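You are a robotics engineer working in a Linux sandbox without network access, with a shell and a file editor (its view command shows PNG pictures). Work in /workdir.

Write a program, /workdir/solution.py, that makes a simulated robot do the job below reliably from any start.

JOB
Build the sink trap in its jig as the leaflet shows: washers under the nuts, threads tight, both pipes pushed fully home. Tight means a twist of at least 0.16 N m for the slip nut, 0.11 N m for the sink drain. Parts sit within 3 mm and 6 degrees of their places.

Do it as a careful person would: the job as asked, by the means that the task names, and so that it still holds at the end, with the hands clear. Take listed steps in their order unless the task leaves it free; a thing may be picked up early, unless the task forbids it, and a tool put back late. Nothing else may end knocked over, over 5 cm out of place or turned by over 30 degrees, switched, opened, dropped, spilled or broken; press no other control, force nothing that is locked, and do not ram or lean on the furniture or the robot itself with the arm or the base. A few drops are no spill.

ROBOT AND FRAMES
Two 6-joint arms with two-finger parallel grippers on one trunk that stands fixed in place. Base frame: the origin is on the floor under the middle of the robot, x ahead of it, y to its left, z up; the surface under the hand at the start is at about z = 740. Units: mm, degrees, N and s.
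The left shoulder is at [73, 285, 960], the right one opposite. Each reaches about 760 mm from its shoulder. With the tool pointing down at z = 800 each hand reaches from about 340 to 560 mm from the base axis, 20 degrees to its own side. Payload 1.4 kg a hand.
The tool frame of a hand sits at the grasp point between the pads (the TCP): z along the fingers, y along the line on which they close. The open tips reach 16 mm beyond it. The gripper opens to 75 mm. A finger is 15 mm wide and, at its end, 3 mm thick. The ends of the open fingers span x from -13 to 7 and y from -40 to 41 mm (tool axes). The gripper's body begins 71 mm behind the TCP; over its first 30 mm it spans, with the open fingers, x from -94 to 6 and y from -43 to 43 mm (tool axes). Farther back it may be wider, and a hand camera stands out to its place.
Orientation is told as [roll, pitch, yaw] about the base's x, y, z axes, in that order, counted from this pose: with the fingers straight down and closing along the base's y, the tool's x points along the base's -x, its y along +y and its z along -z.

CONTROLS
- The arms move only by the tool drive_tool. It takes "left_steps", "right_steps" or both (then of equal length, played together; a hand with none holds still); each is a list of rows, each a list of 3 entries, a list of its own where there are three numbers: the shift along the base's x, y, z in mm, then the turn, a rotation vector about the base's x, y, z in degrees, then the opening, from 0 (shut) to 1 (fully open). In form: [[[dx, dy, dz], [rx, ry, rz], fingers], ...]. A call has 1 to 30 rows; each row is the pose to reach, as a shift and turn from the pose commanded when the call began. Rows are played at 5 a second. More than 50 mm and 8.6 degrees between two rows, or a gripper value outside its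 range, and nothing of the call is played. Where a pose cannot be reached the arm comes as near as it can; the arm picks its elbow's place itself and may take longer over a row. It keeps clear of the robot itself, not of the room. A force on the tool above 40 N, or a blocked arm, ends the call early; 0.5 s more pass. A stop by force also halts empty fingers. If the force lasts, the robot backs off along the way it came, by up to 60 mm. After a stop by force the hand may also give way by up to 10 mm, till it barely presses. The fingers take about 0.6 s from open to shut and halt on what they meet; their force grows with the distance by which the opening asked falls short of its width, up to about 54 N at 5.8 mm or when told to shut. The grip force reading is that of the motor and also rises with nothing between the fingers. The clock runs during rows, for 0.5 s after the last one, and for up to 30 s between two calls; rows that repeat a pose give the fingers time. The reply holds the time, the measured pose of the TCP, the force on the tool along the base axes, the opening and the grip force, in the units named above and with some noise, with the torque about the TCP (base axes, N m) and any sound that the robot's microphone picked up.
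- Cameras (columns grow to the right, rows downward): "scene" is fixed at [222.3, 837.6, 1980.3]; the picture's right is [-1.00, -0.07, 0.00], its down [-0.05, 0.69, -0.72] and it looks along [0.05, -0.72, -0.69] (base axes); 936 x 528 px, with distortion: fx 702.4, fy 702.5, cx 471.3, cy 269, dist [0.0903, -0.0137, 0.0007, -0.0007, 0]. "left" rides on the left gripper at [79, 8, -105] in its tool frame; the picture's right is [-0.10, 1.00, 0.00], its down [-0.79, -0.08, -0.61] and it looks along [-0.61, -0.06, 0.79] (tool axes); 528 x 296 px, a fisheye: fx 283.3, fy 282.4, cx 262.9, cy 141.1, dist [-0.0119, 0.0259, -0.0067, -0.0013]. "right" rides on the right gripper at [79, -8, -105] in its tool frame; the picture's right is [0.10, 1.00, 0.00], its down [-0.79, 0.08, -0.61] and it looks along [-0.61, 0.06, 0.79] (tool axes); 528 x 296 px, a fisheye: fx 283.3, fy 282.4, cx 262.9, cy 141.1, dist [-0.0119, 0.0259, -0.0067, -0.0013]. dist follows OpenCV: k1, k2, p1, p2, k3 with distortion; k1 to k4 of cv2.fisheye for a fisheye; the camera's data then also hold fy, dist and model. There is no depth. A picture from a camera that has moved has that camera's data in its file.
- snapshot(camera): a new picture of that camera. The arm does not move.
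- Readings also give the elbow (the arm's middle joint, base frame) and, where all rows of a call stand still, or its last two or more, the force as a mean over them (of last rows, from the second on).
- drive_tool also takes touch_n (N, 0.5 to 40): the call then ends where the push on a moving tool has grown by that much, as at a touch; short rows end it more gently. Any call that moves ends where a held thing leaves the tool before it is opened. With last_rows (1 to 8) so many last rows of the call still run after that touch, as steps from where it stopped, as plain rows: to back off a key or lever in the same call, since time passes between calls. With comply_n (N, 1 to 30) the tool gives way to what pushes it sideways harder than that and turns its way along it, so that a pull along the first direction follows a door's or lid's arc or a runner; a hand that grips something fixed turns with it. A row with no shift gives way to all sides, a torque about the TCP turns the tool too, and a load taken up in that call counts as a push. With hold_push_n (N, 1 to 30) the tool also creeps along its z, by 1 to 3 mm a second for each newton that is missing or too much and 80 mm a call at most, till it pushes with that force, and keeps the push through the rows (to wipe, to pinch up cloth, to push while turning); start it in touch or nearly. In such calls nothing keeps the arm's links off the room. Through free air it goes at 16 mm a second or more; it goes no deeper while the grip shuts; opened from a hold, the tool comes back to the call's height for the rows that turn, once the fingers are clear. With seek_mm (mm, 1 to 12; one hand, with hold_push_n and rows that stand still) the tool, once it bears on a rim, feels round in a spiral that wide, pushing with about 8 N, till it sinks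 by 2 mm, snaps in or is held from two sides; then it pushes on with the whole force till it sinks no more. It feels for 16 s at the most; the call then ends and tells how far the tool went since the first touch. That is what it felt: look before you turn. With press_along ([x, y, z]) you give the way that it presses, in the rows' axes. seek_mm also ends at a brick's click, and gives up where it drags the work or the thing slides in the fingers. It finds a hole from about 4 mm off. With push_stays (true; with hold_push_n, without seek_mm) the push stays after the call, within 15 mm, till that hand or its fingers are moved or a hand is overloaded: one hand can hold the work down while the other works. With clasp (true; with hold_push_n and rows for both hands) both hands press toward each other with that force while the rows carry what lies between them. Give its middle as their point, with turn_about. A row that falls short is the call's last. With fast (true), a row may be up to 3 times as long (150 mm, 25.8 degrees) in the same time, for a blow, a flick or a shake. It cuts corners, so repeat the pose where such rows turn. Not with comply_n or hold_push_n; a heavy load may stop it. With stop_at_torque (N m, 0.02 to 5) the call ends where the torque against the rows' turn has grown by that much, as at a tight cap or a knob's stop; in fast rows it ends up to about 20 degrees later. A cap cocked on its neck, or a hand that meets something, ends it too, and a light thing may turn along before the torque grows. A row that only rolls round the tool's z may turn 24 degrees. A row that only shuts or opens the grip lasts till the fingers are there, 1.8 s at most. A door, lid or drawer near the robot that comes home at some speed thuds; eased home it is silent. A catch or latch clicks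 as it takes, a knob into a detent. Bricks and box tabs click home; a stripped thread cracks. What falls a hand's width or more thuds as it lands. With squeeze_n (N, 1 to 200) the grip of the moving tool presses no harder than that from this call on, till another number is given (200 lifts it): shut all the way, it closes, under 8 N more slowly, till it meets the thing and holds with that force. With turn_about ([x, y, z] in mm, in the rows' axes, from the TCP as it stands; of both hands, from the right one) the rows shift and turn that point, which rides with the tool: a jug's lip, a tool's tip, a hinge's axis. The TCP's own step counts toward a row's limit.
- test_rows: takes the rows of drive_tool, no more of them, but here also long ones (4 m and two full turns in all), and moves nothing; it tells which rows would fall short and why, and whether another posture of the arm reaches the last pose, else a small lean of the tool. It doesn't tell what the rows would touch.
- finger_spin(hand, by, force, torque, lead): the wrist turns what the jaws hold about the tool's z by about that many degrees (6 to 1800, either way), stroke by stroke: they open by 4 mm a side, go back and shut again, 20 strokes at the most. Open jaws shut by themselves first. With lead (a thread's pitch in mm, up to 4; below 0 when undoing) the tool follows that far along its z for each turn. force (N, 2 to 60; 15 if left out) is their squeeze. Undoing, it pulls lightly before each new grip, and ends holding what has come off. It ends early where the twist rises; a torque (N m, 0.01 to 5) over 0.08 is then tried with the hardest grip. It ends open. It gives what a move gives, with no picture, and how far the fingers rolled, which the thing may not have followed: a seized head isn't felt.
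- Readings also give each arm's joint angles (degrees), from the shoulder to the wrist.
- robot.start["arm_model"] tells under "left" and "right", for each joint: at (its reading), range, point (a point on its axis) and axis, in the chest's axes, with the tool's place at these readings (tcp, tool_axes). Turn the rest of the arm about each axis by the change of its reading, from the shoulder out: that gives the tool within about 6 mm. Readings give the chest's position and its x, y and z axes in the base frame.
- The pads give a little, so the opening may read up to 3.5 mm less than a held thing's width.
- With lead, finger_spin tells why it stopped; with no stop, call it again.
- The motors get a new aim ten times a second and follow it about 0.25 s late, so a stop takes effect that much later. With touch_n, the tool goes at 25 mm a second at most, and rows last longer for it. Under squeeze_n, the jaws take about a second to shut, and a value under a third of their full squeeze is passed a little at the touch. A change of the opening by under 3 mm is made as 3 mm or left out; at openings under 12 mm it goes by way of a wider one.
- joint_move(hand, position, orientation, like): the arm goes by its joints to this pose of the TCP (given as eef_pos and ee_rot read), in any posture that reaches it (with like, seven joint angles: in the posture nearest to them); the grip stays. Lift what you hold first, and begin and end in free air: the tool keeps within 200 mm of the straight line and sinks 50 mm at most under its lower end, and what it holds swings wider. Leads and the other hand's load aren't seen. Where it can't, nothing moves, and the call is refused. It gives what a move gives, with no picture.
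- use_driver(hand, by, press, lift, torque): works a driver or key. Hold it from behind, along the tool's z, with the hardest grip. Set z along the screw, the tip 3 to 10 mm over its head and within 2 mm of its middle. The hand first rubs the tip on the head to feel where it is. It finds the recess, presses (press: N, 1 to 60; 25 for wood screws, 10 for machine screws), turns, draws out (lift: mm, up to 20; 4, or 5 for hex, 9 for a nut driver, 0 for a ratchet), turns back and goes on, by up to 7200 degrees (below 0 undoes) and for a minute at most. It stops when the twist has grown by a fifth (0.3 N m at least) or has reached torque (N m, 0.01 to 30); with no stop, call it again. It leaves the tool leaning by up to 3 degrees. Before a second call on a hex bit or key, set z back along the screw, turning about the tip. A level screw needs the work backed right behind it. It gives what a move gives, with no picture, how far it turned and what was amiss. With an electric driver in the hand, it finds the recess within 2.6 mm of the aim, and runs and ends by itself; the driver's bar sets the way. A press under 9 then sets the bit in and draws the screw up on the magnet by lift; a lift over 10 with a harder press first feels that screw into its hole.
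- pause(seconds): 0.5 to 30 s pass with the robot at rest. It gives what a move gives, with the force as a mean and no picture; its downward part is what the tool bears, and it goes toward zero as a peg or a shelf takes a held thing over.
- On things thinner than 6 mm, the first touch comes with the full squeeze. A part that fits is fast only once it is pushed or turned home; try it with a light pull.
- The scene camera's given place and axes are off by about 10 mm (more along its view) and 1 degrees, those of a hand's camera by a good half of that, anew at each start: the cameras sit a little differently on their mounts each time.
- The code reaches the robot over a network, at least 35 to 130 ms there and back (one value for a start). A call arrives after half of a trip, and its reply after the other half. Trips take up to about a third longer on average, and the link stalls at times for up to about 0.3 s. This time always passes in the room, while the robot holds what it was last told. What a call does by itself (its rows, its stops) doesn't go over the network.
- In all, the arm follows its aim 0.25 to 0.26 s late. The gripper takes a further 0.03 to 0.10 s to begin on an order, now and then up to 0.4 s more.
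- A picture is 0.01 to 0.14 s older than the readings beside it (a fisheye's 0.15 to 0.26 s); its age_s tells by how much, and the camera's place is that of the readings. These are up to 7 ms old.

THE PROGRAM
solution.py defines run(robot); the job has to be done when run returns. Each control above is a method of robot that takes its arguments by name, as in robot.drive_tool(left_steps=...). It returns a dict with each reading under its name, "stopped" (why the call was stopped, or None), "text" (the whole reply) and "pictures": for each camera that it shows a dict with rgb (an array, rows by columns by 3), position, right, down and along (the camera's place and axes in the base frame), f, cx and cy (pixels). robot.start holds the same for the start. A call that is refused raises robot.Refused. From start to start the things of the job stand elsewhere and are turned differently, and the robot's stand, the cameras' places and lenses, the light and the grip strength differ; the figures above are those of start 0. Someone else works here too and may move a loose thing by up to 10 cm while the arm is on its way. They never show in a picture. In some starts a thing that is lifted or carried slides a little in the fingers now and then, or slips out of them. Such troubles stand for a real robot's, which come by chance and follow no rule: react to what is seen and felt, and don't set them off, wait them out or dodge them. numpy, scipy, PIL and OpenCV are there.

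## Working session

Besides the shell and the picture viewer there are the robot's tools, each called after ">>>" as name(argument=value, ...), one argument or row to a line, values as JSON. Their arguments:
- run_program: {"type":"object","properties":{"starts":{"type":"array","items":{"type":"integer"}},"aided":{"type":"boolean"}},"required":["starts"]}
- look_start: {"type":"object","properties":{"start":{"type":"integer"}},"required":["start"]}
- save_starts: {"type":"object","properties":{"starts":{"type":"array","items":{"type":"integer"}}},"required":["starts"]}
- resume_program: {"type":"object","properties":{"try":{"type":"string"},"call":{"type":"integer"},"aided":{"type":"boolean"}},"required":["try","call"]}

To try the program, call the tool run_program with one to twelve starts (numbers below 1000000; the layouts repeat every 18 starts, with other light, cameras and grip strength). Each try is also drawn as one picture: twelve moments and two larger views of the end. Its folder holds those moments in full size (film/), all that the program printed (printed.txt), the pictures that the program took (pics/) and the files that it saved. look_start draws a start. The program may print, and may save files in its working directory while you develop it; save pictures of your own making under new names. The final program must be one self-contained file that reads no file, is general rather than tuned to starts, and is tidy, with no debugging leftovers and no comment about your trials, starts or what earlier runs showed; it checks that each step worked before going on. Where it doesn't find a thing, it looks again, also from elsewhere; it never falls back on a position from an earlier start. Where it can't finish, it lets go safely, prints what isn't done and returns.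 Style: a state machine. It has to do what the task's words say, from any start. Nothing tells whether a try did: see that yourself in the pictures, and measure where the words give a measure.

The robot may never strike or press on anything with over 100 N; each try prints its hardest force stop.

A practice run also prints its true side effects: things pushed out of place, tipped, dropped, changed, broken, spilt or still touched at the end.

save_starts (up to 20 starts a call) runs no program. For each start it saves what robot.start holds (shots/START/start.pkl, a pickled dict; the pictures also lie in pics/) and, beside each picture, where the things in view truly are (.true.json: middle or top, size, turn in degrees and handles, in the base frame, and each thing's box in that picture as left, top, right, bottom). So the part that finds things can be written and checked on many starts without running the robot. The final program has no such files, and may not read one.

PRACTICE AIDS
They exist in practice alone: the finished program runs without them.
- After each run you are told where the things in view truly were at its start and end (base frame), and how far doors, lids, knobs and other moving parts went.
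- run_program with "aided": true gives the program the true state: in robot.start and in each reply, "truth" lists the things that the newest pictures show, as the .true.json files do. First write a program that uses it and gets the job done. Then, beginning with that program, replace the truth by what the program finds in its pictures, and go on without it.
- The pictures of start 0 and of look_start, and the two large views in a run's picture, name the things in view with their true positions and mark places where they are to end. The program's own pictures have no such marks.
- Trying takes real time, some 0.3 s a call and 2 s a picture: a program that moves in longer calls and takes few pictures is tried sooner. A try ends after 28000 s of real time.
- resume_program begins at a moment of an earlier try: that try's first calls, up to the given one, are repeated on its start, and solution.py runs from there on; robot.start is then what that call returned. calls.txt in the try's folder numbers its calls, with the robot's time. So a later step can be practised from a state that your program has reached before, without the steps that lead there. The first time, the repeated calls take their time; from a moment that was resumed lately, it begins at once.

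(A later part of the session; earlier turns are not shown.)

```bash
cd /workdir; cat src/q_mate.py src/o_gauge.py
```

```text
# ---------------------------------------------------------------- fitting a part

def wrist_lever(arm, q):
    """How far, horizontally, the fingertips are from the wrist."""
    frames = arm.links.frames(q)
    return np.linalg.norm((frames[-1] - frames[3])[..., :2, 3], axis=-1)


class Mating:
    """A hand that brings the part in it to its place. Depths count along the way in, and are zero at home."""

    def __init__(self, bench, part, move):
        self.bench, self.part, self.move, self.arm = bench, part, move, move.arm
        self.like = move.tool @ inv(move.grip)
        self.gauge, self.near = Gauge(bench, self.arm, part.base), False

    def home(self):
        return likeness(self.part, self.part.goal(), self.like)

    def way(self):
        return self.home()[:3, :3] @ self.part.way

    def pose(self):
        return self.arm.tool() @ self.arm.hold

    def mouth(self):
        return apply(self.pose(), self.part.mouth)

    def offset(self):
        """The part's depth, how far it is off to the side, and its tilt."""
        off, way = self.mouth() - apply(self.home(), self.part.mouth), self.way()
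        return off @ way, norm(np.cross(off, way)), angle_between(self.pose()[:3, :3] @ self.part.way, way)

    def tool_at(self, depth):
        return shift(depth * self.way()) @ self.home() @ inv(self.arm.hold)

    def aim(self, across, along):
        part = self.part
        return Aim(apply(self.arm.hold, part.mouth), self.way(), across, along, tilt=1.5, spin=8.0 if part.is_round else 1.5)

    def hover(self, depth, across, along):
        return self.arm.settle(self.tool_at(depth), self.aim(across, along))

    def advance(self, depth, force=0.0, step=2.5, across=0.5, along=0.7, patience=2):
        """Work the part in by taps till it is at a depth or goes no farther. Returns the depth reached."""
        arm, aim, idle = self.arm, self.aim(across, along), 0
        deepest = here = self.offset()[0]
        while here < depth - 0.5 and idle < patience:
            miss, point = aim.miss(arm.tool(), self.tool_at(min(depth + along, here + step)))
            stopped = arm.tap(arm.best_change(miss, point, aim.weights), arm.load_for(point, force * self.way()), free=False)
            checked(stopped, 'fitting the ' + self.part.name)
            here = self.offset()[0]
            idle, deepest = 0 if here > deepest + 0.4 else idle + 1, max(deepest, here)
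            note('mate', self, 'advance %.0f' % force)
        return here

    def look(self, touched=False):
        support = self.gauge.look(touched)
        note('mate', self, 'look')
        if is_empty(self.arm) or support[self.part] < 0.3:
            raise Trouble('the %s has slipped' % self.part.name)

    def bring(self):
        bench, arm = self.bench, self.arm
        bench.park(arm.other)
        bench.go(arm, arm.links.joints(self.tool_at(-self.part.run)))
        self.near, arm.heard = True, ''
        self.look()

    def line_up(self, across):
        """Bring the part to just short of where it goes in."""
        if self.offset()[0] < -self.part.entry - 9:
            self.hover(-self.part.entry - 7, 1.2, 2.5)
            self.look()
        for _ in range(3):
            self.hover(-self.part.entry - 3, across, 1.8)
            self.look()
            if self.offset()[1] < 1.4 * across:
                break

    def enter(self, across, least):
        """Get the part `least` mm into its opening, lining it up afresh whenever it lands on the rim."""
        inside = least - self.part.entry
        for _ in range(12):
            self.line_up(across)
            for along in (2.0, 1.0):
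                self.advance(inside + 1.5, step=4.0, across=across, along=along)
                self.look(True)
                if self.offset()[0] > inside:
                    return
                if self.offset()[1] > 1.6 * across:
                    break
        raise Trouble('the %s does not go in' % self.part.name)

    def confirm(self, depth):
        self.look(True)
        if self.offset()[0] < depth:
            raise Trouble('the %s sticks on its way in' % self.part.name)

    def back_out(self):
        if self.near and self.arm.held is self.part:
            self.arm.glide(shift(min(-self.part.run - self.offset()[0], 0) * self.way()) @ self.arm.tool(), pace=6)

    def keep_hold(self):
        """Count the part as standing in the trap, with the hand still on it."""
        self.arm.relax()
        self.part.mark(True, spun(shift(self.offset()[0] * self.way()) @ self.home(), self.pose()))
        self.arm.held = None

    def release(self):
        """Let go, and watch where the part comes to rest."""
        arm, part = self.arm, self.part
        arm.relax()
        part.mark(True, self.pose())
        arm.grip(self.move.opening)
        arm.held = None
        gauge = Gauge(self.bench, arm, part, DROPPED)
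        for distance in (15.0, BACK_OFF - 15.0):
            checked(arm.glide(drawn_back(arm.tool(), distance)), 'leaving the ' + part.name)
            support = gauge.look()[part]
        note('released', self, support)


class Grasp:
    """A hand at a part that is already in the trap. Spins are degrees about the part's axis, counted from `grip`."""
    PLAY = 13.0

    def __init__(self, bench, part, arm, grip, width, stroke=0.0):
        self.bench, self.part, self.arm, self.grip, self.width, self.stroke = bench, part, arm, grip, width, stroke
        self.bend, self.gauge = bench.parts[0], Gauge(bench, arm, part)

    @classmethod
    def best(cls, bench, part, strokes=(0,)):
        """The grasp with which a hand can most easily bear down on the part, and turn it by one of the strokes."""
        options, pads = [], apply(part.grips, [PAD])[:, 0]
        for arm in bench.arms:
            obstacles = bench.obstacles(arm, part, as_parked=True)
            Q = arm.links.joints(part.pose @ part.spins @ part.grips[:, None])
            costs = posture_cost(Q, 8) + 0.02 * travel(arm.q, Q) + 0.15 * wrist_lever(arm, Q) + bench.distaste(arm, Q)
            costs += (part.grip_costs + 2 * np.hypot(pads[:, 0], pads[:, 1]))[:, None]
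            for g in np.flatnonzero(np.isfinite(costs).any(1)):
                reached = np.isfinite(costs[g])
                room = gaps(arm_balls(arm, Q[g, reached], hand_balls(arm.side, part.widths[g] + cls.PLAY)), obstacles)
                costs[g, reached] += np.where(room > 2.0, 4 * np.maximum(7 - room, 0), np.inf)
            for stroke in strokes:
                worst = np.max([np.roll(costs, k, 1) for k in range(stroke // 10 + 1)], 0) + 3000 / max(stroke, 10)
                g, s = np.unravel_index(np.argmin(worst), worst.shape)
                options.append((worst[g, s], arm, part.spins[s] @ part.grips[g], part.widths[g], stroke))
        cost, *grasp = min(options, key=lambda option: option[0])
        note('log', 'grasp', cost, grasp[0].name, angle_between((part.pose @ grasp[1])[:3, 2], -UP), *grasp[2:])
        if np.isinf(cost):
            raise Trouble('there is no room to take hold of the ' + part.name)
        return cls(bench, part, *grasp)

    def tool_at(self, spin=0.0):
        return self.part.pose @ rot_z(spin) @ self.grip

    def swing_to(self, spin, force=None):
        checked(self.arm.glide(self.tool_at(spin), 16.0, inv(self.grip)[:3, 3], force), 'turning the ' + self.part.name)

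    def come(self):
        """Bring the open hand round the part: straight, if it is close by and nothing is in the way."""
        bench, arm = self.bench, self.arm
        for hand in bench.arms:
            if self.part.distance(apply(hand.tool(), [PAD]))[0] < 35:
                hand.grip(min(hand.opening + self.PLAY, FULL_OPENING))
                way = arm.links.joints(np.array([blend(hand.tool(), self.tool_at(), share) for share in np.linspace(0.2, 1, 8)]))
                balls = arm_balls(arm, way, hand_balls(arm.side, self.width + self.PLAY))
                if hand is arm and joint_margin(way).min() > 2 and gaps(balls, bench.obstacles(arm)).min() > 1.0:
                    return
                checked(hand.glide(drawn_back(hand.tool())), 'leaving the ' + self.part.name)
        bench.park(arm.other)
        stand_off(bench, Move('hold', arm, self.tool_at(), opening=self.width + self.PLAY))
        self.gauge.look(True)
        checked(arm.glide(drawn_back(self.tool_at(), 20)), 'reaching for the ' + self.part.name)
        arm.settle(drawn_back(self.tool_at(), 20), Aim(PAD, arm.tool()[:3, 2], across=2.5, along=4.0, tilt=3.0))
        self.gauge.look()

    def take_hold(self, squeeze):
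        arm = self.arm
        arm.grip(self.width + self.PLAY)
        self.swing_to(0.0)
        if self.gauge.look(True)[self.part] < 0.3:
            raise Trouble('the %s is not to be seen between the fingers' % self.part.name)
        arm.settle(self.tool_at(), Aim(PAD, across=2.5, along=2.0, tilt=3.0, spin=10.0 if self.part.is_round else 2.0), tries=5)
        arm.grip(0.0, squeeze)
        if not max(self.width - 7, 1.5) < arm.opening < self.width + 4:
            raise Trouble('the fingers did not close on the ' + self.part.name)

    def turn(self, squeeze):
        """Make one stroke down the thread; on a tight part the fingers slip. Returns the twist at its end, in N m."""
        self.take_hold(squeeze)
        self.swing_to(-self.stroke, -2.5 * UP)
        twist = self.arm.torque[2]
        note('log', 'stroke depth', self.part.misfit()[0], 'twist', twist, self.arm.force.round(0), 'w', self.arm.opening)
        self.arm.relax()
        return twist

    def watch_roll(self):
        """The bend rolls in the jig when the hand moves what is fixed to it; work out how far it has."""
        centre, axis = apply(self.bend.pose, self.bend.pivot), self.bench.jig.pose[:3, 1]
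        was, now = (np.cross(apply(tool, PAD) - centre, axis) for tool in (self.tool_at(), self.arm.tool()))
        self.bend.pose = about(centre, swing(was, now)) @ self.bend.pose
        self.look()

    def look(self):
        """Look at the part while the fingers are shut on it."""
        self.gauge.look(True)
        self.grip = inv(self.part.pose) @ self.arm.tool()

    def align(self):
        """Turn the part about its axis till it points the right way."""
        arm, part = self.arm, self.part
        for _ in range(5):
            spin = as_nudge(inv(part.place) @ part.local)[5]
            note('log', 'spin', spin)
            if abs(spin) < 0.8:
                break
            arm.settle(self.tool_at(-spin), Aim(inv(self.grip)[:3, 3], across=1.0, along=2.0, tilt=2.0, spin=0.6), tries=4)
            part.pose = spun(part.pose, arm.tool() @ inv(self.grip))
            self.watch_roll()

    def push(self):
        """Push the part down ever harder, the hardest pushes only briefly. Returns whether it has snapped home."""
        arm, part = self.arm, self.part
        for force in np.arange(4.0, 41.0, 4.0):
            snapped = any('snap' in hand.heard for hand in self.bench.arms)
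            command = arm.pressing(apply(part.pose, 15 * UP), -force * part.pose[:3, 2])
            if arm.can_keep(command):
                arm.play(np.linspace(arm.command, command, 4)[1:])
            elif not snapped:
                arm.play([command, command, arm.command], rest=0)
            note('log', 'push', force, arm.can_keep(command), arm.force.round(0), arm.torque, part.misfit()[0], difference(self.tool_at(), arm.tool()).round(1))
            if snapped:
                break
            if force in (8.0, 16.0):
                self.watch_roll()
        arm.relax(rows=5)
        if any('snap' in hand.heard for hand in self.bench.arms):
            part.make_fast()
        self.watch_roll()
        return part.fast

    def straighten(self):
        """Stand the trap upright in the jig."""
        arm, bend = self.arm, self.bend
        for _ in range(4):
            lean = turn_vector(swing(bend.pose[:3, 2], bend.goal()[:3, 2]))
            roll = lean @ self.bench.jig.pose[:3, 1]
            note('log', 'roll', roll, norm(lean))
            if abs(roll) < 0.7:
                break
            goal = about(apply(bend.pose, bend.pivot), turn(lean)) @ arm.tool()
            arm.settle(goal, Aim(PAD, across=1.0, along=1.0, tilt=2.0), tries=5)
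            self.watch_roll()

    def slide(self, distance):
        """Move the part along its way in."""
        arm, way = self.arm, self.part.pose[:3, :3] @ self.part.way
        before = apply(arm.tool(), PAD)
        arm.settle(shift(distance * way) @ arm.tool(), Aim(PAD, way, across=1.0, along=0.5, tilt=2.0))
        self.part.pose = shift((apply(arm.tool(), PAD) - before) @ way * way) @ self.part.pose

    def take_out(self):
        """Count the part as being in the hand again, and draw it out of the trap."""
        arm, part = self.arm, self.part
        away = -(part.run + part.misfit()[0]) * part.goal()[:3, :3] @ part.way
        part.mark(False, part.pose)
        arm.held, arm.hold, arm.width = part, inv(arm.tool()) @ part.pose, self.width
        checked(arm.glide(shift(away) @ arm.tool(), pace=6), 'taking out the ' + part.name)

    def let_go(self):
        self.arm.grip(self.width + self.PLAY)
        checked(self.arm.glide(drawn_back(self.arm.tool())), 'leaving the ' + self.part.name)
        self.gauge.look(True)


def take_grasp(bench, part, squeeze):
    grasp = Grasp.best(bench, part)
    grasp.come()
    grasp.take_hold(squeeze)
    grasp.look()
    return grasp


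def watch(bench, part, doubt):
    """Look at a fitted part from two sides. Returns whether it was to be seen."""
    eyes, seen, local = [], 0, part.local
    for _ in range(4):
        arm = bench.aim_at(part.middle, eyes, square_to=part.pose[:3, 2] * (part.how == SLID_ON))
        if arm is not None:
            eyes.append((arm.tool() @ arm.seat)[:3, 3])
            if Gauge(bench, arm, part, doubt * 0.6 ** seen).look()[part] > 0.45:
                seen, local = seen + 1, part.local
            note('watched', part, seen)
            part.local = local
        if seen == 2:
            break
    return seen > 0


# ---------------------------------------------------------------- watching a hand at work

LOOSE = np.array([4.0, 4.0, 1.0, 2.0, 2.0, 3.0])  # doubts about a pose: shift, then turn
DROPPED = np.array([1.5, 1.5, 2.5, 4.0, 4.0, 1.5])
HANDED = np.array([4.0, 4.0, 4.0, 2.0, 2.0, 2.0])
GRIPPED = np.array([1.5, 0.3, 1.5, 0.7, 3.0, 0.7])
SLID = np.array([5.0, 0.5, 5.0, 2.0, 10.0, 2.0])


class Gauge:
    """Follows, picture by picture, how a hand and the part in it stand toward a target.

    It corrects the arm's joint angles, the pose of the part in the hand, and those of the target and all it sits on.
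    """
    DRIFT = np.array([0.2, 0.25, 0.25, 0.5, 0.5, 0.5])

    def __init__(self, bench, arm, target=None, doubt=None, in_hand=GRIPPED):
        self.bench, self.arm, self.target = bench, arm, target
        self.doubts = {arm.held: in_hand} if arm.held else {}
        while isinstance(target, Part):
            self.doubts[target] = doubt if target is self.target and doubt is not None else target.play
            target = target.base if target.fitted else None
        self.first_doubt = np.diag(np.concatenate([self.DRIFT, *self.doubts.values()]) ** 2)
        self.doubt, self.support = self.first_doubt, {}

    def watched(self):
        standing = [self.bench.jig] + [part for part in self.bench.parts if part.fitted]
        return list(dict.fromkeys((standing if self.target in standing else []) + list(self.doubts)))

    def pose_of(self, thing, nudges):
        """A thing's pose once the nudges are made; a held thing's is in the tool's frame."""
        T = nudges.get(thing, IDENTITY)
        if thing is self.arm.held:
            return T @ self.arm.hold
        if isinstance(thing, Part) and thing.fitted:
            return self.pose_of(thing.base, nudges) @ thing.local @ about(thing.pivot, T)
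        return about(thing.middle, T) @ thing.pose

    def look(self, touched=False):
        """Take a picture and learn from it. Returns the share of each thing's outline that it bears out."""
        arm, watched = self.arm, self.watched()
        picture = self.bench.look(arm)
        q = arm.true_joints(picture.q, picture.lead)
        screens = in_camera(picture, self.bench.screens(arm, *watched))

        def nudges_of(x):
            return dict(zip(self.doubts, map(nudge, x[6:].reshape(-1, 6))))

        def poses_of(x):
            into, nudges = inv(arm.links.tool(q + x[:6]) @ arm.seat), nudges_of(x)
            return [(inv(arm.seat) if thing is arm.held else into) @ self.pose_of(thing, nudges) for thing in watched]

        def outlines_at(x):
            placed = [(thing.shape, T) for thing, T in zip(watched, poses_of(x))]
            return [Outline(picture, *one, screens + [other for other in placed if other is not one]) for one in placed]

        def attempt(x, reaches, forgetting):
            prior = np.linalg.inv(self.doubt + forgetting * self.first_doubt)
            x, _ = fit(poses_of, outlines_at(x), prior, reaches, x)
            outlines = outlines_at(x)
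            x, information = fit(poses_of, outlines, prior, (2, 2), x)
            return {thing: outline.support(T) for thing, outline, T in zip(watched, outlines, poses_of(x))}, x, information, outlines

        def merit(support, x, information, outlines):
            weights = [np.sqrt(outline.count) * (1.0 if thing in self.doubts else 0.5) + 1e-6 for thing, outline in zip(watched, outlines)]
            return np.average(list(support.values()), weights=weights)

        zero = np.zeros(len(self.doubt))
        best = attempt(zero, (4, 3), 0.6 if touched else 0.06)
        for width in (1.0, 4.0, 2.0):
            weak = [thing for thing in (self.target, arm.held) if thing and best[0][thing] < 0.9 * max(self.support.get(thing, 1.0), 0.8)]
            if weak:
                outlines = [outline if thing in weak else None for thing, outline in zip(watched, outlines_at(best[1]))]
                found = attempt(sought(poses_of, outlines, width * self.first_doubt, best[1], self.bench.chance), (3,), width)
                best = found if merit(*found) > merit(*best) + 0.03 else best
        self.support, x, information, outlines = best
        note('gauge', self, picture, outlines, poses_of(x), x)
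        self.doubt, arm.drift = np.linalg.inv(information), arm.drift + x[:6]
        for thing, pose in reversed([(thing, self.pose_of(thing, nudges_of(x))) for thing in self.doubts]):
            if thing is arm.held:
                arm.hold = pose
            else:
                thing.pose = pose
        return self.support
```

```bash
cd /workdir; cat src/f_arm.py src/k_parts.py src/g_models.py
```

```text
# ---------------------------------------------------------------- moving an arm

HOME = np.array([0.0, -12.0, 97.0, 70.0, 90.0, 0.0])
JOINT_SETS = np.array([[(k >> j) & 1 for j in range(6)] for k in range(64)], float)


class Trouble(Exception):
    """A step did not work out; the message says how."""


class Arm:
    """One arm. Its joints stick within a dead band round their command, so it is commanded joint by joint."""
    JERK = np.array([0.12, 0.18, 0.28, 0.18, 0.1, 0.1])
    PULL = np.array([0.35, 0.4, 0.3, 0.3, 0.28, 0.32])

    def __init__(self, robot, name, arms):
        self.robot, self.name, self.arms = robot, name, arms
        self.side = 1 if name == 'right' else -1
        self.links = Kinematics(self.side)
        self.errors, self.drift = np.zeros(len(ARM_ERROR_SPREAD)), np.zeros(6)
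        self.seat = nominal_seat(self.side)
        self.fingers, self.squeeze = 1.0, 200.0
        self.held, self.hold, self.width = None, IDENTITY, 0.0
        self.bias, self.more_band, self.more_tap = np.array([0, 0.07, -0.2, 0, 0, 0]), np.zeros(6), np.zeros((2, 6))
        self.heard = ''
        self.read(robot.start)
        self.lose_step()

    @property
    def other(self):
        return next(arm for arm in self.arms if arm is not self)

    def read(self, reply):
        told = shift(reply[self.name + '_eef_pos'])
        told[:3, :3] = Rotation.from_euler('xyz', reply[self.name + '_ee_rot'], degrees=True).as_matrix()
        q, noise = np.delete(np.array(reply[self.name + '_joint angles'], float), 2), np.repeat([0.05, 0.03], 3)
        miss, J = difference(self.links.tool(q), told @ TOOL_DOWN) / noise, self.links.jacobian(q, told[:3, 3]) / noise[:, None]
        self.q = q + np.linalg.solve(J.T @ J + np.eye(6) / 0.03 ** 2, J.T @ miss)
        self.opening = float(reply[self.name + '_gripper_width'])
        self.force, self.torque = (np.array(reply[self.name + key], float) for key in ('_contact_force', '_torque'))

    def call(self, control, **arguments):
        try:
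            reply = getattr(self.robot, control)(**arguments)
        except self.robot.Refused as refusal:
            raise Trouble('the robot refused a move (%s)' % refusal)
        for arm in self.arms:
            arm.read(reply)
            if reply['stopped']:
                arm.lose_step()
        self.heard += str(reply.get('heard') or '')
        return reply

    def lose_step(self):
        """After a stop the robot takes the measured pose for the command, which is then known only roughly."""
        self.command, self.in_step, self.way = self.q, False, np.zeros(6)

    # -- where the hand is

    def true_joints(self, q, lead=0.0):
        return q + self.drift + arm_bends(self.errors, self.links.gravity(q), lead)

    def joints(self):
        """How the joints truly stand now."""
        return self.true_joints(self.q, self.command - self.q)

    def tool(self):
        return self.links.tool(self.joints())

    def readings_for(self, q):
        """The readings at which the joints truly stand at q."""
        return 2 * q - self.true_joints(q, self.balance(q))

    def look(self):
        picture = HandPicture(self.robot.snapshot(camera=self.name)['pictures'][self.name], self)
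        picture.place()
        return picture

    # -- commands

    def band(self, q):
        """How far the command runs ahead of joints that move."""
        return np.array([0.18, 0.13 * max(self.links.gravity(q)[1], 4.0), 0.9, 0.72, 0.68, 0.55]) + self.more_band

    def balance(self, q):
        """The lead of the command that just bears the arm and what it holds."""
        if self.held is None:
            return self.bias
        return self.bias + self.load_for(apply(self.links.tool(q) @ self.hold, self.held.shape.middle), self.held.weight * UP, q=q)

    def load_for(self, point, force, torque=(0, 0, 0), q=None):
        """The further lead with which the tool exerts a force (N) at a point, and a torque (N m)."""
        J = self.links.jacobian(self.q if q is None else q, point)
        return (np.degrees(np.asarray(force) @ J[:3]) / 1000 + np.asarray(torque) @ J[3:]) / STIFFNESS

    def learn_lag(self, slid):
        """Learn from joints that have just slid through free air."""
        surprise = slid * (self.command - self.q - self.balance(self.q) - self.way * self.band(self.q))
        note('lag', self, slid)
        if self.in_step:
            self.bias = self.bias + 0.15 * np.clip(surprise, -0.8, 0.8)
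            self.more_band = np.clip(self.more_band + 0.1 * self.way * np.clip(surprise, -0.8, 0.8), -0.4, 0.8)
        self.in_step &= norm(surprise) < 2.2

    def row_count(self, a, b):
        """How many rows it takes at least to go from one set of joint angles to another."""
        probe = self.links.tool(np.linspace(a, b, 9))
        steps = as_nudge(inv(probe[:-1]) @ probe[1:])
        return 8 * max(np.linalg.norm(steps[:, :3], axis=1).max() / 42, np.linalg.norm(steps[:, 3:], axis=1).max() / 7.8,
                       np.abs(b - a).max() / 80)

    def rows_to(self, commands):
        rows = [self.command]
        for command in np.clip(commands, JOINT_LOW, JOINT_HIGH):
            rows += list(np.linspace(rows[-1], command, int(self.row_count(rows[-1], command)) + 2)[1:])
        return rows[1:]

    def eased(self, a, b):
        """The way from a to b, begun and ended gently, so that the arm does not swing."""
        count = self.row_count(a, b)
        speeds = np.sin(np.linspace(0, np.pi, int(1.15 * count + 2.2 * np.sqrt(count)) + 4)[1:-1]) ** 1.5
        speeds = np.minimum(speeds, 0.8 if count > 8 else 1.0)
        return list(a + np.outer(np.cumsum(speeds) / speeds.sum(), b - a))

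    def play(self, commands, rest=1, **options):
        """Run through joint commands. Returns why the robot stopped early, or None."""
        rows = self.rows_to(list(commands) + [commands[-1]] * rest)
        while rows:
            batch, rows = rows[:30], rows[30:]
            origin = self.links.tool(self.command)
            steps = [difference(origin, T) for T in self.links.tool(np.array(batch))]
            steps = [[step[:3].tolist(), step[3:].tolist(), self.fingers] for step in steps]
            reply = self.call('drive_tool', squeeze_n=self.squeeze, **{self.name + '_steps': steps}, **options)
            self.command = batch[-1]
            stopped = reply['stopped'] or next((key for key in reply if 'out of reach' in key), None)
            if stopped:
                self.lose_step()
                return stopped
        return None

    def jump(self, q):
        """Go by the robot's own joint move, after which the command is known exactly."""
        T = self.links.tool(q)
        angles = Rotation.from_matrix((T @ TOOL_DOWN)[:3, :3]).as_euler('xyz', degrees=True)
        reply = self.call('joint_move', hand=self.name, position=T[:3, 3].tolist(), orientation=angles.tolist(),
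                          like=np.insert(q, 2, 0.0).tolist())
        if not reply['stopped']:
            self.command, self.in_step, self.way = np.array(q, float), True, np.zeros(6)

    def follow(self, path, rest=1, load=None, **options):
        """Take the joints along a path, leading each one by its lag, and by load(q) if that is given."""
        commands, here, command, way = [], self.q, self.command, self.way
        for q in path:
            moving = np.abs(q - here) > 0.15
            way, here = np.where(moving, np.sign(q - here), way), np.where(moving, q, here)
            lead = self.balance(q) + way * self.band(q)
            command = np.where(moving, q + lead, command) if load is None else here + lead + load(q)
            commands.append(command)
        self.way = way
        return self.play(commands, rest, **options)

    def glide(self, goal, pace=10.0, point=(0, 0, 0), force=None, **options):
        """Take a point of the tool in a straight line to where it is at the pose `goal`, by `pace` mm a row at most."""
        def load(q):
            return self.load_for(apply(self.links.tool(q), point), force, q=q)

        start, goal = self.tool() @ shift(point), goal @ shift(point)
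        way = difference(start, goal)
        count = int(1.5 * max(norm(way[:3]), 2 * norm(way[3:])) / pace) + 2
        poses = np.array([displaced(start, way * share) for share in (1 - np.cos(np.linspace(0, np.pi, count + 1)[1:])) / 2])
        path = self.links.joints(poses @ inv(shift(point))) - self.joints() + self.readings_for(self.joints())
        if joint_margin(path).min() < -1.5:
            raise Trouble('the %s arm cannot reach that far' % self.name)
        return self.follow(path, load=None if force is None else load, **options)

    def tap(self, change, load=0.0, free=True):
        """Move joints a little by a short pull, after which none is left on the verge of slipping."""
        before, way, size = self.joints(), np.sign(change), np.abs(change)
        side, level = (way > 0).astype(int), self.readings_for(before) + self.balance(self.q) + load
        pull = 1.4 * self.band(self.q) + self.PULL + self.more_tap[side, range(6)] + size + 0.4 * (1 - np.exp(-size / 0.7))
        stopped = self.play([level + way * pull, level + change], rest=0)
        moved = way * (self.joints() - before)
        lesson = np.where(moved < 0.06, 0.1 + 0.4 * np.minimum(size, 0.6), 0.35 * np.clip(size - moved, -0.8, 0.5))
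        self.more_tap[side, range(6)] = np.clip(self.more_tap[side, range(6)] + free * np.abs(way) * lesson, -1.2, 1.5)
        self.way = np.zeros(6)
        note('tap', self, change, self.joints() - before)
        return stopped

    def best_change(self, miss, point, weights):
        """The joint changes expected to leave the least weighted miss, given that a joint that moves also jerks."""
        A, b = weights @ self.links.jacobian(self.joints(), point), weights @ miss
        B, noise = A * JOINT_SETS[:, None], np.sum(A * A, 0)
        changes = np.linalg.solve(B.swapaxes(1, 2) @ B + np.diag(0.02 + 0.02 * noise), (b @ B)[..., None])[..., 0] * JOINT_SETS
        left = np.sum((changes @ A.T - b) ** 2, 1) + (0.6 * self.JERK ** 2 * JOINT_SETS + 0.05 * changes ** 2) @ noise
        return changes[np.argmin(left)]

    def settle(self, goal, aim, tries=8):
        """Bring the tool to a pose as closely as the aim asks. Returns the weighted miss that is left."""
        for attempt in range(tries + 1):
            miss, point = aim.miss(self.tool(), goal)
            left = norm(aim.weights @ miss)
            if left < 1.0 or attempt == tries:
                break
            change = self.best_change(miss, point, aim.weights)
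            if not change.any():
                break
            far = attempt < 3 and left > 3 and np.abs(self.links.joints(goal) - self.joints()).max() > 4.5
            if self.glide(goal, pace=4, point=aim.point) if far else self.tap(change):
                raise Trouble('the %s hand ran into something' % self.name)
        return left

    def pressing(self, point, force):
        """The command with which the tool, where it stands, exerts a force at a point."""
        load = self.load_for(point, force)
        return self.q + self.balance(self.q) + load + 0.7 * np.clip(load / 0.5, -1, 1) * self.band(self.q)

    def can_keep(self, command):
        """Whether the robot lets the arm stay this far behind its command."""
        lead = difference(self.links.tool(self.q), self.links.tool(command))
        return norm(lead[:3]) < 135 and norm(lead[3:]) < 27

    def relax(self, rows=2):
        """Stop pressing."""
        self.way = np.zeros(6)
        return self.play(np.linspace(self.command, self.readings_for(self.joints()) + self.balance(self.q), rows + 1)[1:], rest=0)

    def grip(self, opening=0.0, squeeze=200.0):
        self.fingers, self.squeeze = float(np.clip(opening / FULL_OPENING, 0, 1)), squeeze
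        return self.play([self.command], rest=2)


class Aim:
    """How exactly a point of the tool is to be placed: across and along an axis, in tilt and in spin about the axis."""

    def __init__(self, point=(0, 0, 0), axis=UP, across=1.0, along=1.0, tilt=1.5, spin=3.0):
        self.point = np.array(point, float)
        on = np.outer(unit(axis), unit(axis))
        self.weights = np.zeros((6, 6))
        self.weights[:3, :3] = on / along + (np.eye(3) - on) / across
        self.weights[3:, 3:] = on / spin + (np.eye(3) - on) / tilt

    def miss(self, tool, goal):
        here = tool @ shift(self.point)
        return difference(here, goal @ shift(self.point)), here[:3, 3]


class HandPicture(Picture):
    """A hand camera's picture, with the state of the arm that took it."""

    def __init__(self, data, arm):
        super().__init__(data)
        self.arm, self.q, self.lead, self.opening = arm, arm.q, arm.command - arm.q, arm.opening
        self.whole, self.hues, self.kind, self.other_q = self.free, None, None, arm.other.q

    def place(self):
        """Work out the camera's pose, and which pixels the gripper covers, from the present calibration."""
        self.tool = self.arm.links.tool(self.arm.true_joints(self.q, self.lead))
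        self.pose = self.tool @ self.arm.seat
        covered = np.zeros(self.whole.shape, np.uint8)
        for block in hand_blocks(self.arm.side, self.opening):
            for corners in block[ConvexHull(block, qhull_options='QJ').simplices]:
                self.paint(covered, apply(inv(self.arm.seat), corners), 1)
        self.free = self.whole & (cv2.dilate(covered, np.ones((5, 5), np.uint8)) == 0)


# ---------------------------------------------------------------- the parts, how they can be held and where they go

CORNER, TIP, PAD = (4.0, 0, 12.5), (1.5, 0, 10.5), (-1.0, 0, 6.0)  # points of the finger pads, in the tool's frame
SINK_MOUTH, WALL_MOUTH = np.array([-40.0, 0, 130.0]), np.array([40.0, 0, 110.0])  # in the bend's frame
SOCKET_DEPTH = 28.0
CRADLED, DROPPED_IN, SCREWED_ON, PUSHED_IN, SLID_ON = range(5)


class Part(Thing):
    """A part of the trap. It is gripped across its round stretches: (frame with z along the axis, width, pad point, cost)."""

    def __init__(self, name, shape, colour, weight, tilts, stretches, is_round=True, squeeze=200.0, passable=True):
        self.weight, self.squeeze, self.passable = weight, squeeze, passable
        self.fitted = self.fast = self.done = False
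        self.last_seen = None
        super().__init__(name, shape, colour, tilts, is_round)
        self.leeway = 1.6 if passable else 0.8
        self.spins = rot_z(np.arange(0.0, 360.0, 10.0 if is_round else 360.0))
        leans = np.arange(-180.0, 180.0, 7.5 if is_round else 15.0)
        turns = outward(*[a.ravel() for a in np.meshgrid([0.0] if is_round else np.arange(0.0, 360.0, 15.0), leans)])
        grips = np.vstack([frame @ turns @ shift(-np.array(pad)) for frame, width, pad, cost in stretches])
        widths, costs = np.repeat([(width, cost) for frame, width, pad, cost in stretches], len(turns), 0).T
        free = np.zeros(len(grips), bool)
        for width, side in itertools.product(set(widths), (-1, 1)):
            balls = moved_balls(grips[widths == width], hand_balls(side, width + 4))
            free[widths == width] = ((shape.distance(balls[..., :3]) - balls[..., 3]).min(1) > 0.8) & (free[widths == width] | (side < 0))
        self.grips, self.widths, self.grip_costs = grips[free], widths[free], costs[free]

    def goes(self, how, base, place, way=(0, 0, -1), entry=10.0, mouth=(0, 0, 0), stroke=0.0, play=(0.2, 0.2, 0.8, 0.4, 0.4, 0.5), pivot=0.0):
        """It belongs at `place` in the frame of `base`, and goes in for `entry` mm along `way`, in its own frame.

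        mouth is its point that has to be watched; a screw needs room for a stroke of so many degrees.
        Once fitted it may still shift, and turn about a pivot at this height, by about `play`.
        """
        self.base, self.place, self.way, self.entry, self.run = base, place, np.array(way, float), entry, entry + 14.0
        self.how, self.mouth, self.stroke, self.play, self.pivot = how, np.array(mouth, float), stroke, np.array(play), pivot * UP
        return self

    @property
    def pose(self):
        """A fitted part goes along with its base."""
        return self.base.pose @ self.local if self.fitted else self.local

    @pose.setter
    def pose(self, T):
        self.local = inv(self.base.pose) @ T if self.fitted else T

    def mark(self, fitted, pose):
        self.fitted = fitted
        self.pose = pose

    def lose(self, point):
        self.mark(False, None)
        self.last_seen = np.array([point[0], point[1], TABLE_Z + 20])

    def make_fast(self):
        """It has been pushed or screwed home, so all but its spin is known."""
        self.local, self.fast, self.play = spun(self.place, self.local), True, self.play * [0.3, 0.3, 0.3, 0.3, 0.3, 1]

    def misfit(self):
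        """How far it is from its place: along its way in, across that, and in degrees."""
        off = inv(likeness(self, self.place, self.local)) @ self.local
        miss = apply(off, self.pivot) - self.pivot
        return miss @ self.way, norm(np.cross(miss, self.way)), norm(turn_vector(off))

    def goal(self):
        """Its pose in the finished trap."""
        return (self.base.goal() if isinstance(self.base, Part) and not self.base.fitted else self.base.pose) @ self.place


def likeness(part, pose, like):
    """A part's pose; a round part's is spun to be like another."""
    return spun(pose, like) if part.is_round else pose


def make_parts(jig):
    """The parts in the leaflet's order."""
    def at(z, x=0.0):
        return shift(x, 0, z)

    bend = Part('trap bend', BEND, WHITE, 0.8, (87, -87), is_round=False,
                stretches=[(at(117, -40), 43, PAD, 0), (at(97, 40), 43, PAD, 0), (at(80, -40), 35, PAD, 0), (at(66, 40), 35, PAD, 5)])
    bend.goes(CRADLED, jig, at(11.7), entry=60, mouth=(0, 0, 75), play=(0.5, 0.5, 0.3, 1.0, 1.8, 0.6), pivot=57.5)
    washers = [Part('slip washer', WASHER, BLUE, 0.0, (0,), [(at(7.5), 38, CORNER, 0)], squeeze=5.0, passable=False)
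               .goes(DROPPED_IN, bend, shift(mouth - 3 * UP), entry=3) for mouth in (SINK_MOUTH, WALL_MOUTH)]
    nuts = [Part('slip nut', NUT, WHITE, 0.1, (0, 180, 90), [(at(11), 51, TIP, 0)])
            .goes(SCREWED_ON, bend, shift(mouth - 11 * UP), entry=17, stroke=50) for mouth in (SINK_MOUTH, WALL_MOUTH)]
    tailpiece = Part('tailpiece', TAILPIECE, CHROME, 0.6, (90, 79, 0), [(at(z), 32, PAD, 0) for z in (12, 30, 55, 72)])
    tailpiece.goes(PUSHED_IN, bend, shift(SINK_MOUTH - SOCKET_DEPTH * UP), entry=SOCKET_DEPTH + 9, play=(0.2, 0.2, 0.5, 0.7, 0.7, 0.5), pivot=20)
    arm = Part('wall arm', WALL_ARM, WHITE, 0.5, (-90, 90), is_round=False,
               stretches=[(at(47), 32, TIP, 0)] + [(at(75, x) @ rot_y(90), 32, PAD, 0.1 * x) for x in (45, 85, 125)])
    arm.goes(PUSHED_IN, bend, shift(WALL_MOUTH - SOCKET_DEPTH * UP), entry=SOCKET_DEPTH + 9, play=(0.2, 0.2, 0.5, 0.7, 0.7, 1.5), pivot=20)
    flange = Part('wall flange', FLANGE, CHROME, 0.3, (0, 180), [(at(6.3), 58, CORNER, 10), (at(3.5), 58, PAD, 0)])
    flange.goes(SLID_ON, arm, at(75, 130.5) @ rot_y(-90), way=(0, 0, 1), entry=40.5, mouth=(0, 0, 16))
    by_wall = [(shift(0, side * r, z), 2 * (16 - r), pad, 6 * (pad is TIP)) for side in (-1, 1) for r, z, pad in ((11.8, 11.3, TIP), (12.5, 9.3, CORNER))]
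    gasket = Part('gasket', GASKET, RED, 0.0, (0, 180), by_wall, squeeze=5.0, passable=False)
    gasket.goes(DROPPED_IN, tailpiece, at(85 - 7.3), entry=7.3)
    drain = Part('sink drain', DRAIN, CHROME, 0.6, (0, 180, 76), [(at(38), 58, PAD, 0), (at(14), 40, PAD, 20)])
    drain.goes(SCREWED_ON, tailpiece, at(74), entry=13.5, stroke=50)
    strainer = Part('strainer', STRAINER, CHROME, 0.2, (0, 35, 69), [(at(27), 12.6, TIP, 0)], passable=False)
    strainer.goes(DROPPED_IN, drain, at(39 - 12), entry=12)
    return [bend, *washers, *nuts, tailpiece, arm, flange, gasket, drain, strainer]


# ---------------------------------------------------------------- the jig and the parts
# Each part's frame has z up as it is assembled, and its origin at its lowest point.

TABLE, NEUTRAL, WOOD, BROWN, BLUE, RED, UNKNOWN = range(7)
WHITE, CHROME = 7, 8  # two kinds of NEUTRAL


def rectangle(x0, x1, y0, y1, z):
    return [(x0, y0, z), (x1, y0, z), (x1, y1, z), (x0, y1, z), (x0, y0, z)]


def jig_shape():
    """The jig, with x from SINK to WALL and its labels toward -y."""
    plate, wall, cheek = 10.1, 85.8, 76.5
    solids, lines = [Box((-110, -60, 0), (110, 60, plate))], [rectangle(-110, 110, -60, 60, z) for z in (0, plate)]
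    for s in (-1, 1):
        solids += [Box((s * 58.1, -32, plate), (s * 78.2, 32, wall - 1.7)), Box((s * 61, -32, plate), (s * 78.2, 32, wall))]
        lines += [rectangle(s * 19.8, s * 60.6, -53, -38.1, plate), rectangle(s * 61, s * 78.2, -32, 32, wall),
                  [(s * 78.2, -32, plate), (s * 78.2, 32, plate)]]
        for u in (-1, 1):
            solids.append(Box((s * 31.15, u * 17.9, plate), (s * 78.2, u * 32, cheek - 1.7)))
            lines += [[(s * 78.2, u * 32, wall), (s * 78.2, u * 32, plate), (s * 31.15, u * 32, plate),
                       (s * 31.15, u * 32, cheek), (s * 58.1, u * 32, cheek)],
                      [(s * 31.15, u * 32, plate), (s * 31.15, u * 17.9, plate), (s * 31.15, u * 17.9, cheek - 2.9)],
                      [(s * 31.15, u * 32, cheek), (s * 31.15, u * 20.8, cheek)]]
    return Shape(solids + [Lines(*lines)], (0, 0, 30), 130, 1.5)


def turned_shape(profile, rings, hue=None):
    profile = np.array(profile, float)
    (radius, top), bottom = profile.max(0), profile[:, 1].min()
    return Shape([Turned(profile, profile[rings])], (0, 0, (top + bottom) / 2), np.hypot(radius, (top - bottom) / 2) + 1, 0.6, hue)


def bend_leg(length):
    profile = [(14, 0), (17.5, 0), (17.5, length - 30), (21.5, length - 28), (21.5, length), (20, length),
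               (20, length - 3), (16.2, length - 3.1), (16.2, length - 26), (14, length - 26)]
    return Turned(profile, profile[3:6])


def pipe(length):
    return Turned([(14, 0), (16, 0), (16, length), (14, length)], [(16, length), (14, length)])


JIG = jig_shape()
BEND = Shape([(Elbow(40, 17.5, 180), shift(0, 0, 57.5) @ rot_x(-90)), (bend_leg(72.5), shift(-40, 0, 57.5)),
              (bend_leg(52.5), shift(40, 0, 57.5))], (0, 0, 70), 90)
WALL_ARM = Shape([(pipe(45), shift(0, 0, 45) @ rot_x(180)), (Elbow(30, 16, 90), shift(30, 0, 45) @ rot_x(90) @ rot_z(90)),
                  (pipe(125), shift(30, 0, 75) @ rot_y(90))], (70, 0, 50), 105)
TAILPIECE = turned_shape([(14, 0), (16, 0), (16, 73.5), (16, 85), (14, 85)], [0, 1, 2, 3, 4])
NUT = turned_shape([(22, 0), (25.5, 0), (25.5, 18), (24.5, 20), (16.85, 20), (16.85, 16.6), (22, 16.6)], [0, 1, 3, 4, 5])
DRAIN = turned_shape([(16.5, 0), (20, 0), (20, 37), (29, 37), (29, 39), (18, 39), (16.5, 36.5)], [0, 1, 3, 4, 5])
FLANGE = turned_shape([(16.8, 0), (29, 0), (29, 6.7), (25.2, 11.7), (21.5, 16), (16.8, 16)], [0, 1, 2, 5])
WASHER = turned_shape([(16.5, 0), (18.1, 0), (19, 9.8), (16.5, 9.8)], [0, 1, 2, 3], BLUE)
GASKET = turned_shape([(10.6, 0), (13, 0), (13, 7.3), (16, 7.3), (16, 9.8), (10.6, 9.8)], [0, 1, 3, 4, 5], RED)
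STRAINER = turned_shape([(0, 0), (16.5, 0), (16.5, 12), (21, 12), (21, 13.5), (3, 13.5), (3, 21), (6.3, 21), (6.3, 31.5),
                         (4.3, 33.5), (0, 33.5)], [1, 4, 7, 9])
BOARD = Shape([Box((-110, -67.5, 0), (110, 67.5, 14)), Lines(*[rectangle(-110, 110, -67.5, 67.5, z) for z in (0, 14)])],
              (0, 0, 7), 130, 1.5)
PEGS = Shape([(Turned([(0, 14), (r, 14), (r, top), (0, top)], []), shift(x, y, 0))
              for x, y, r, top in ((-75, -35, 17, 22), (-5, -35, 17, 22), (65, -35, 14, 22), (65, -35, 9, 25), (-75, 30, 13, 34))],
             (0, 0, 20), 110)
LEAFLET = Shape([(Box((-225, 0, 0), (225, 150, 340)), rot_x(-30))], (0, 150, 110), 300, 3.0)
LEAFLET_FACE = apply(rot_x(-33), [(-222, 0, 0), (222, 0, 0), (222, 0, 340), (-222, 0, 340)])
JIG_LABELS = [np.array(rectangle(s * 17, s * 64, -56, -35, 10)[:4], float) for s in (-1, 1)]
```

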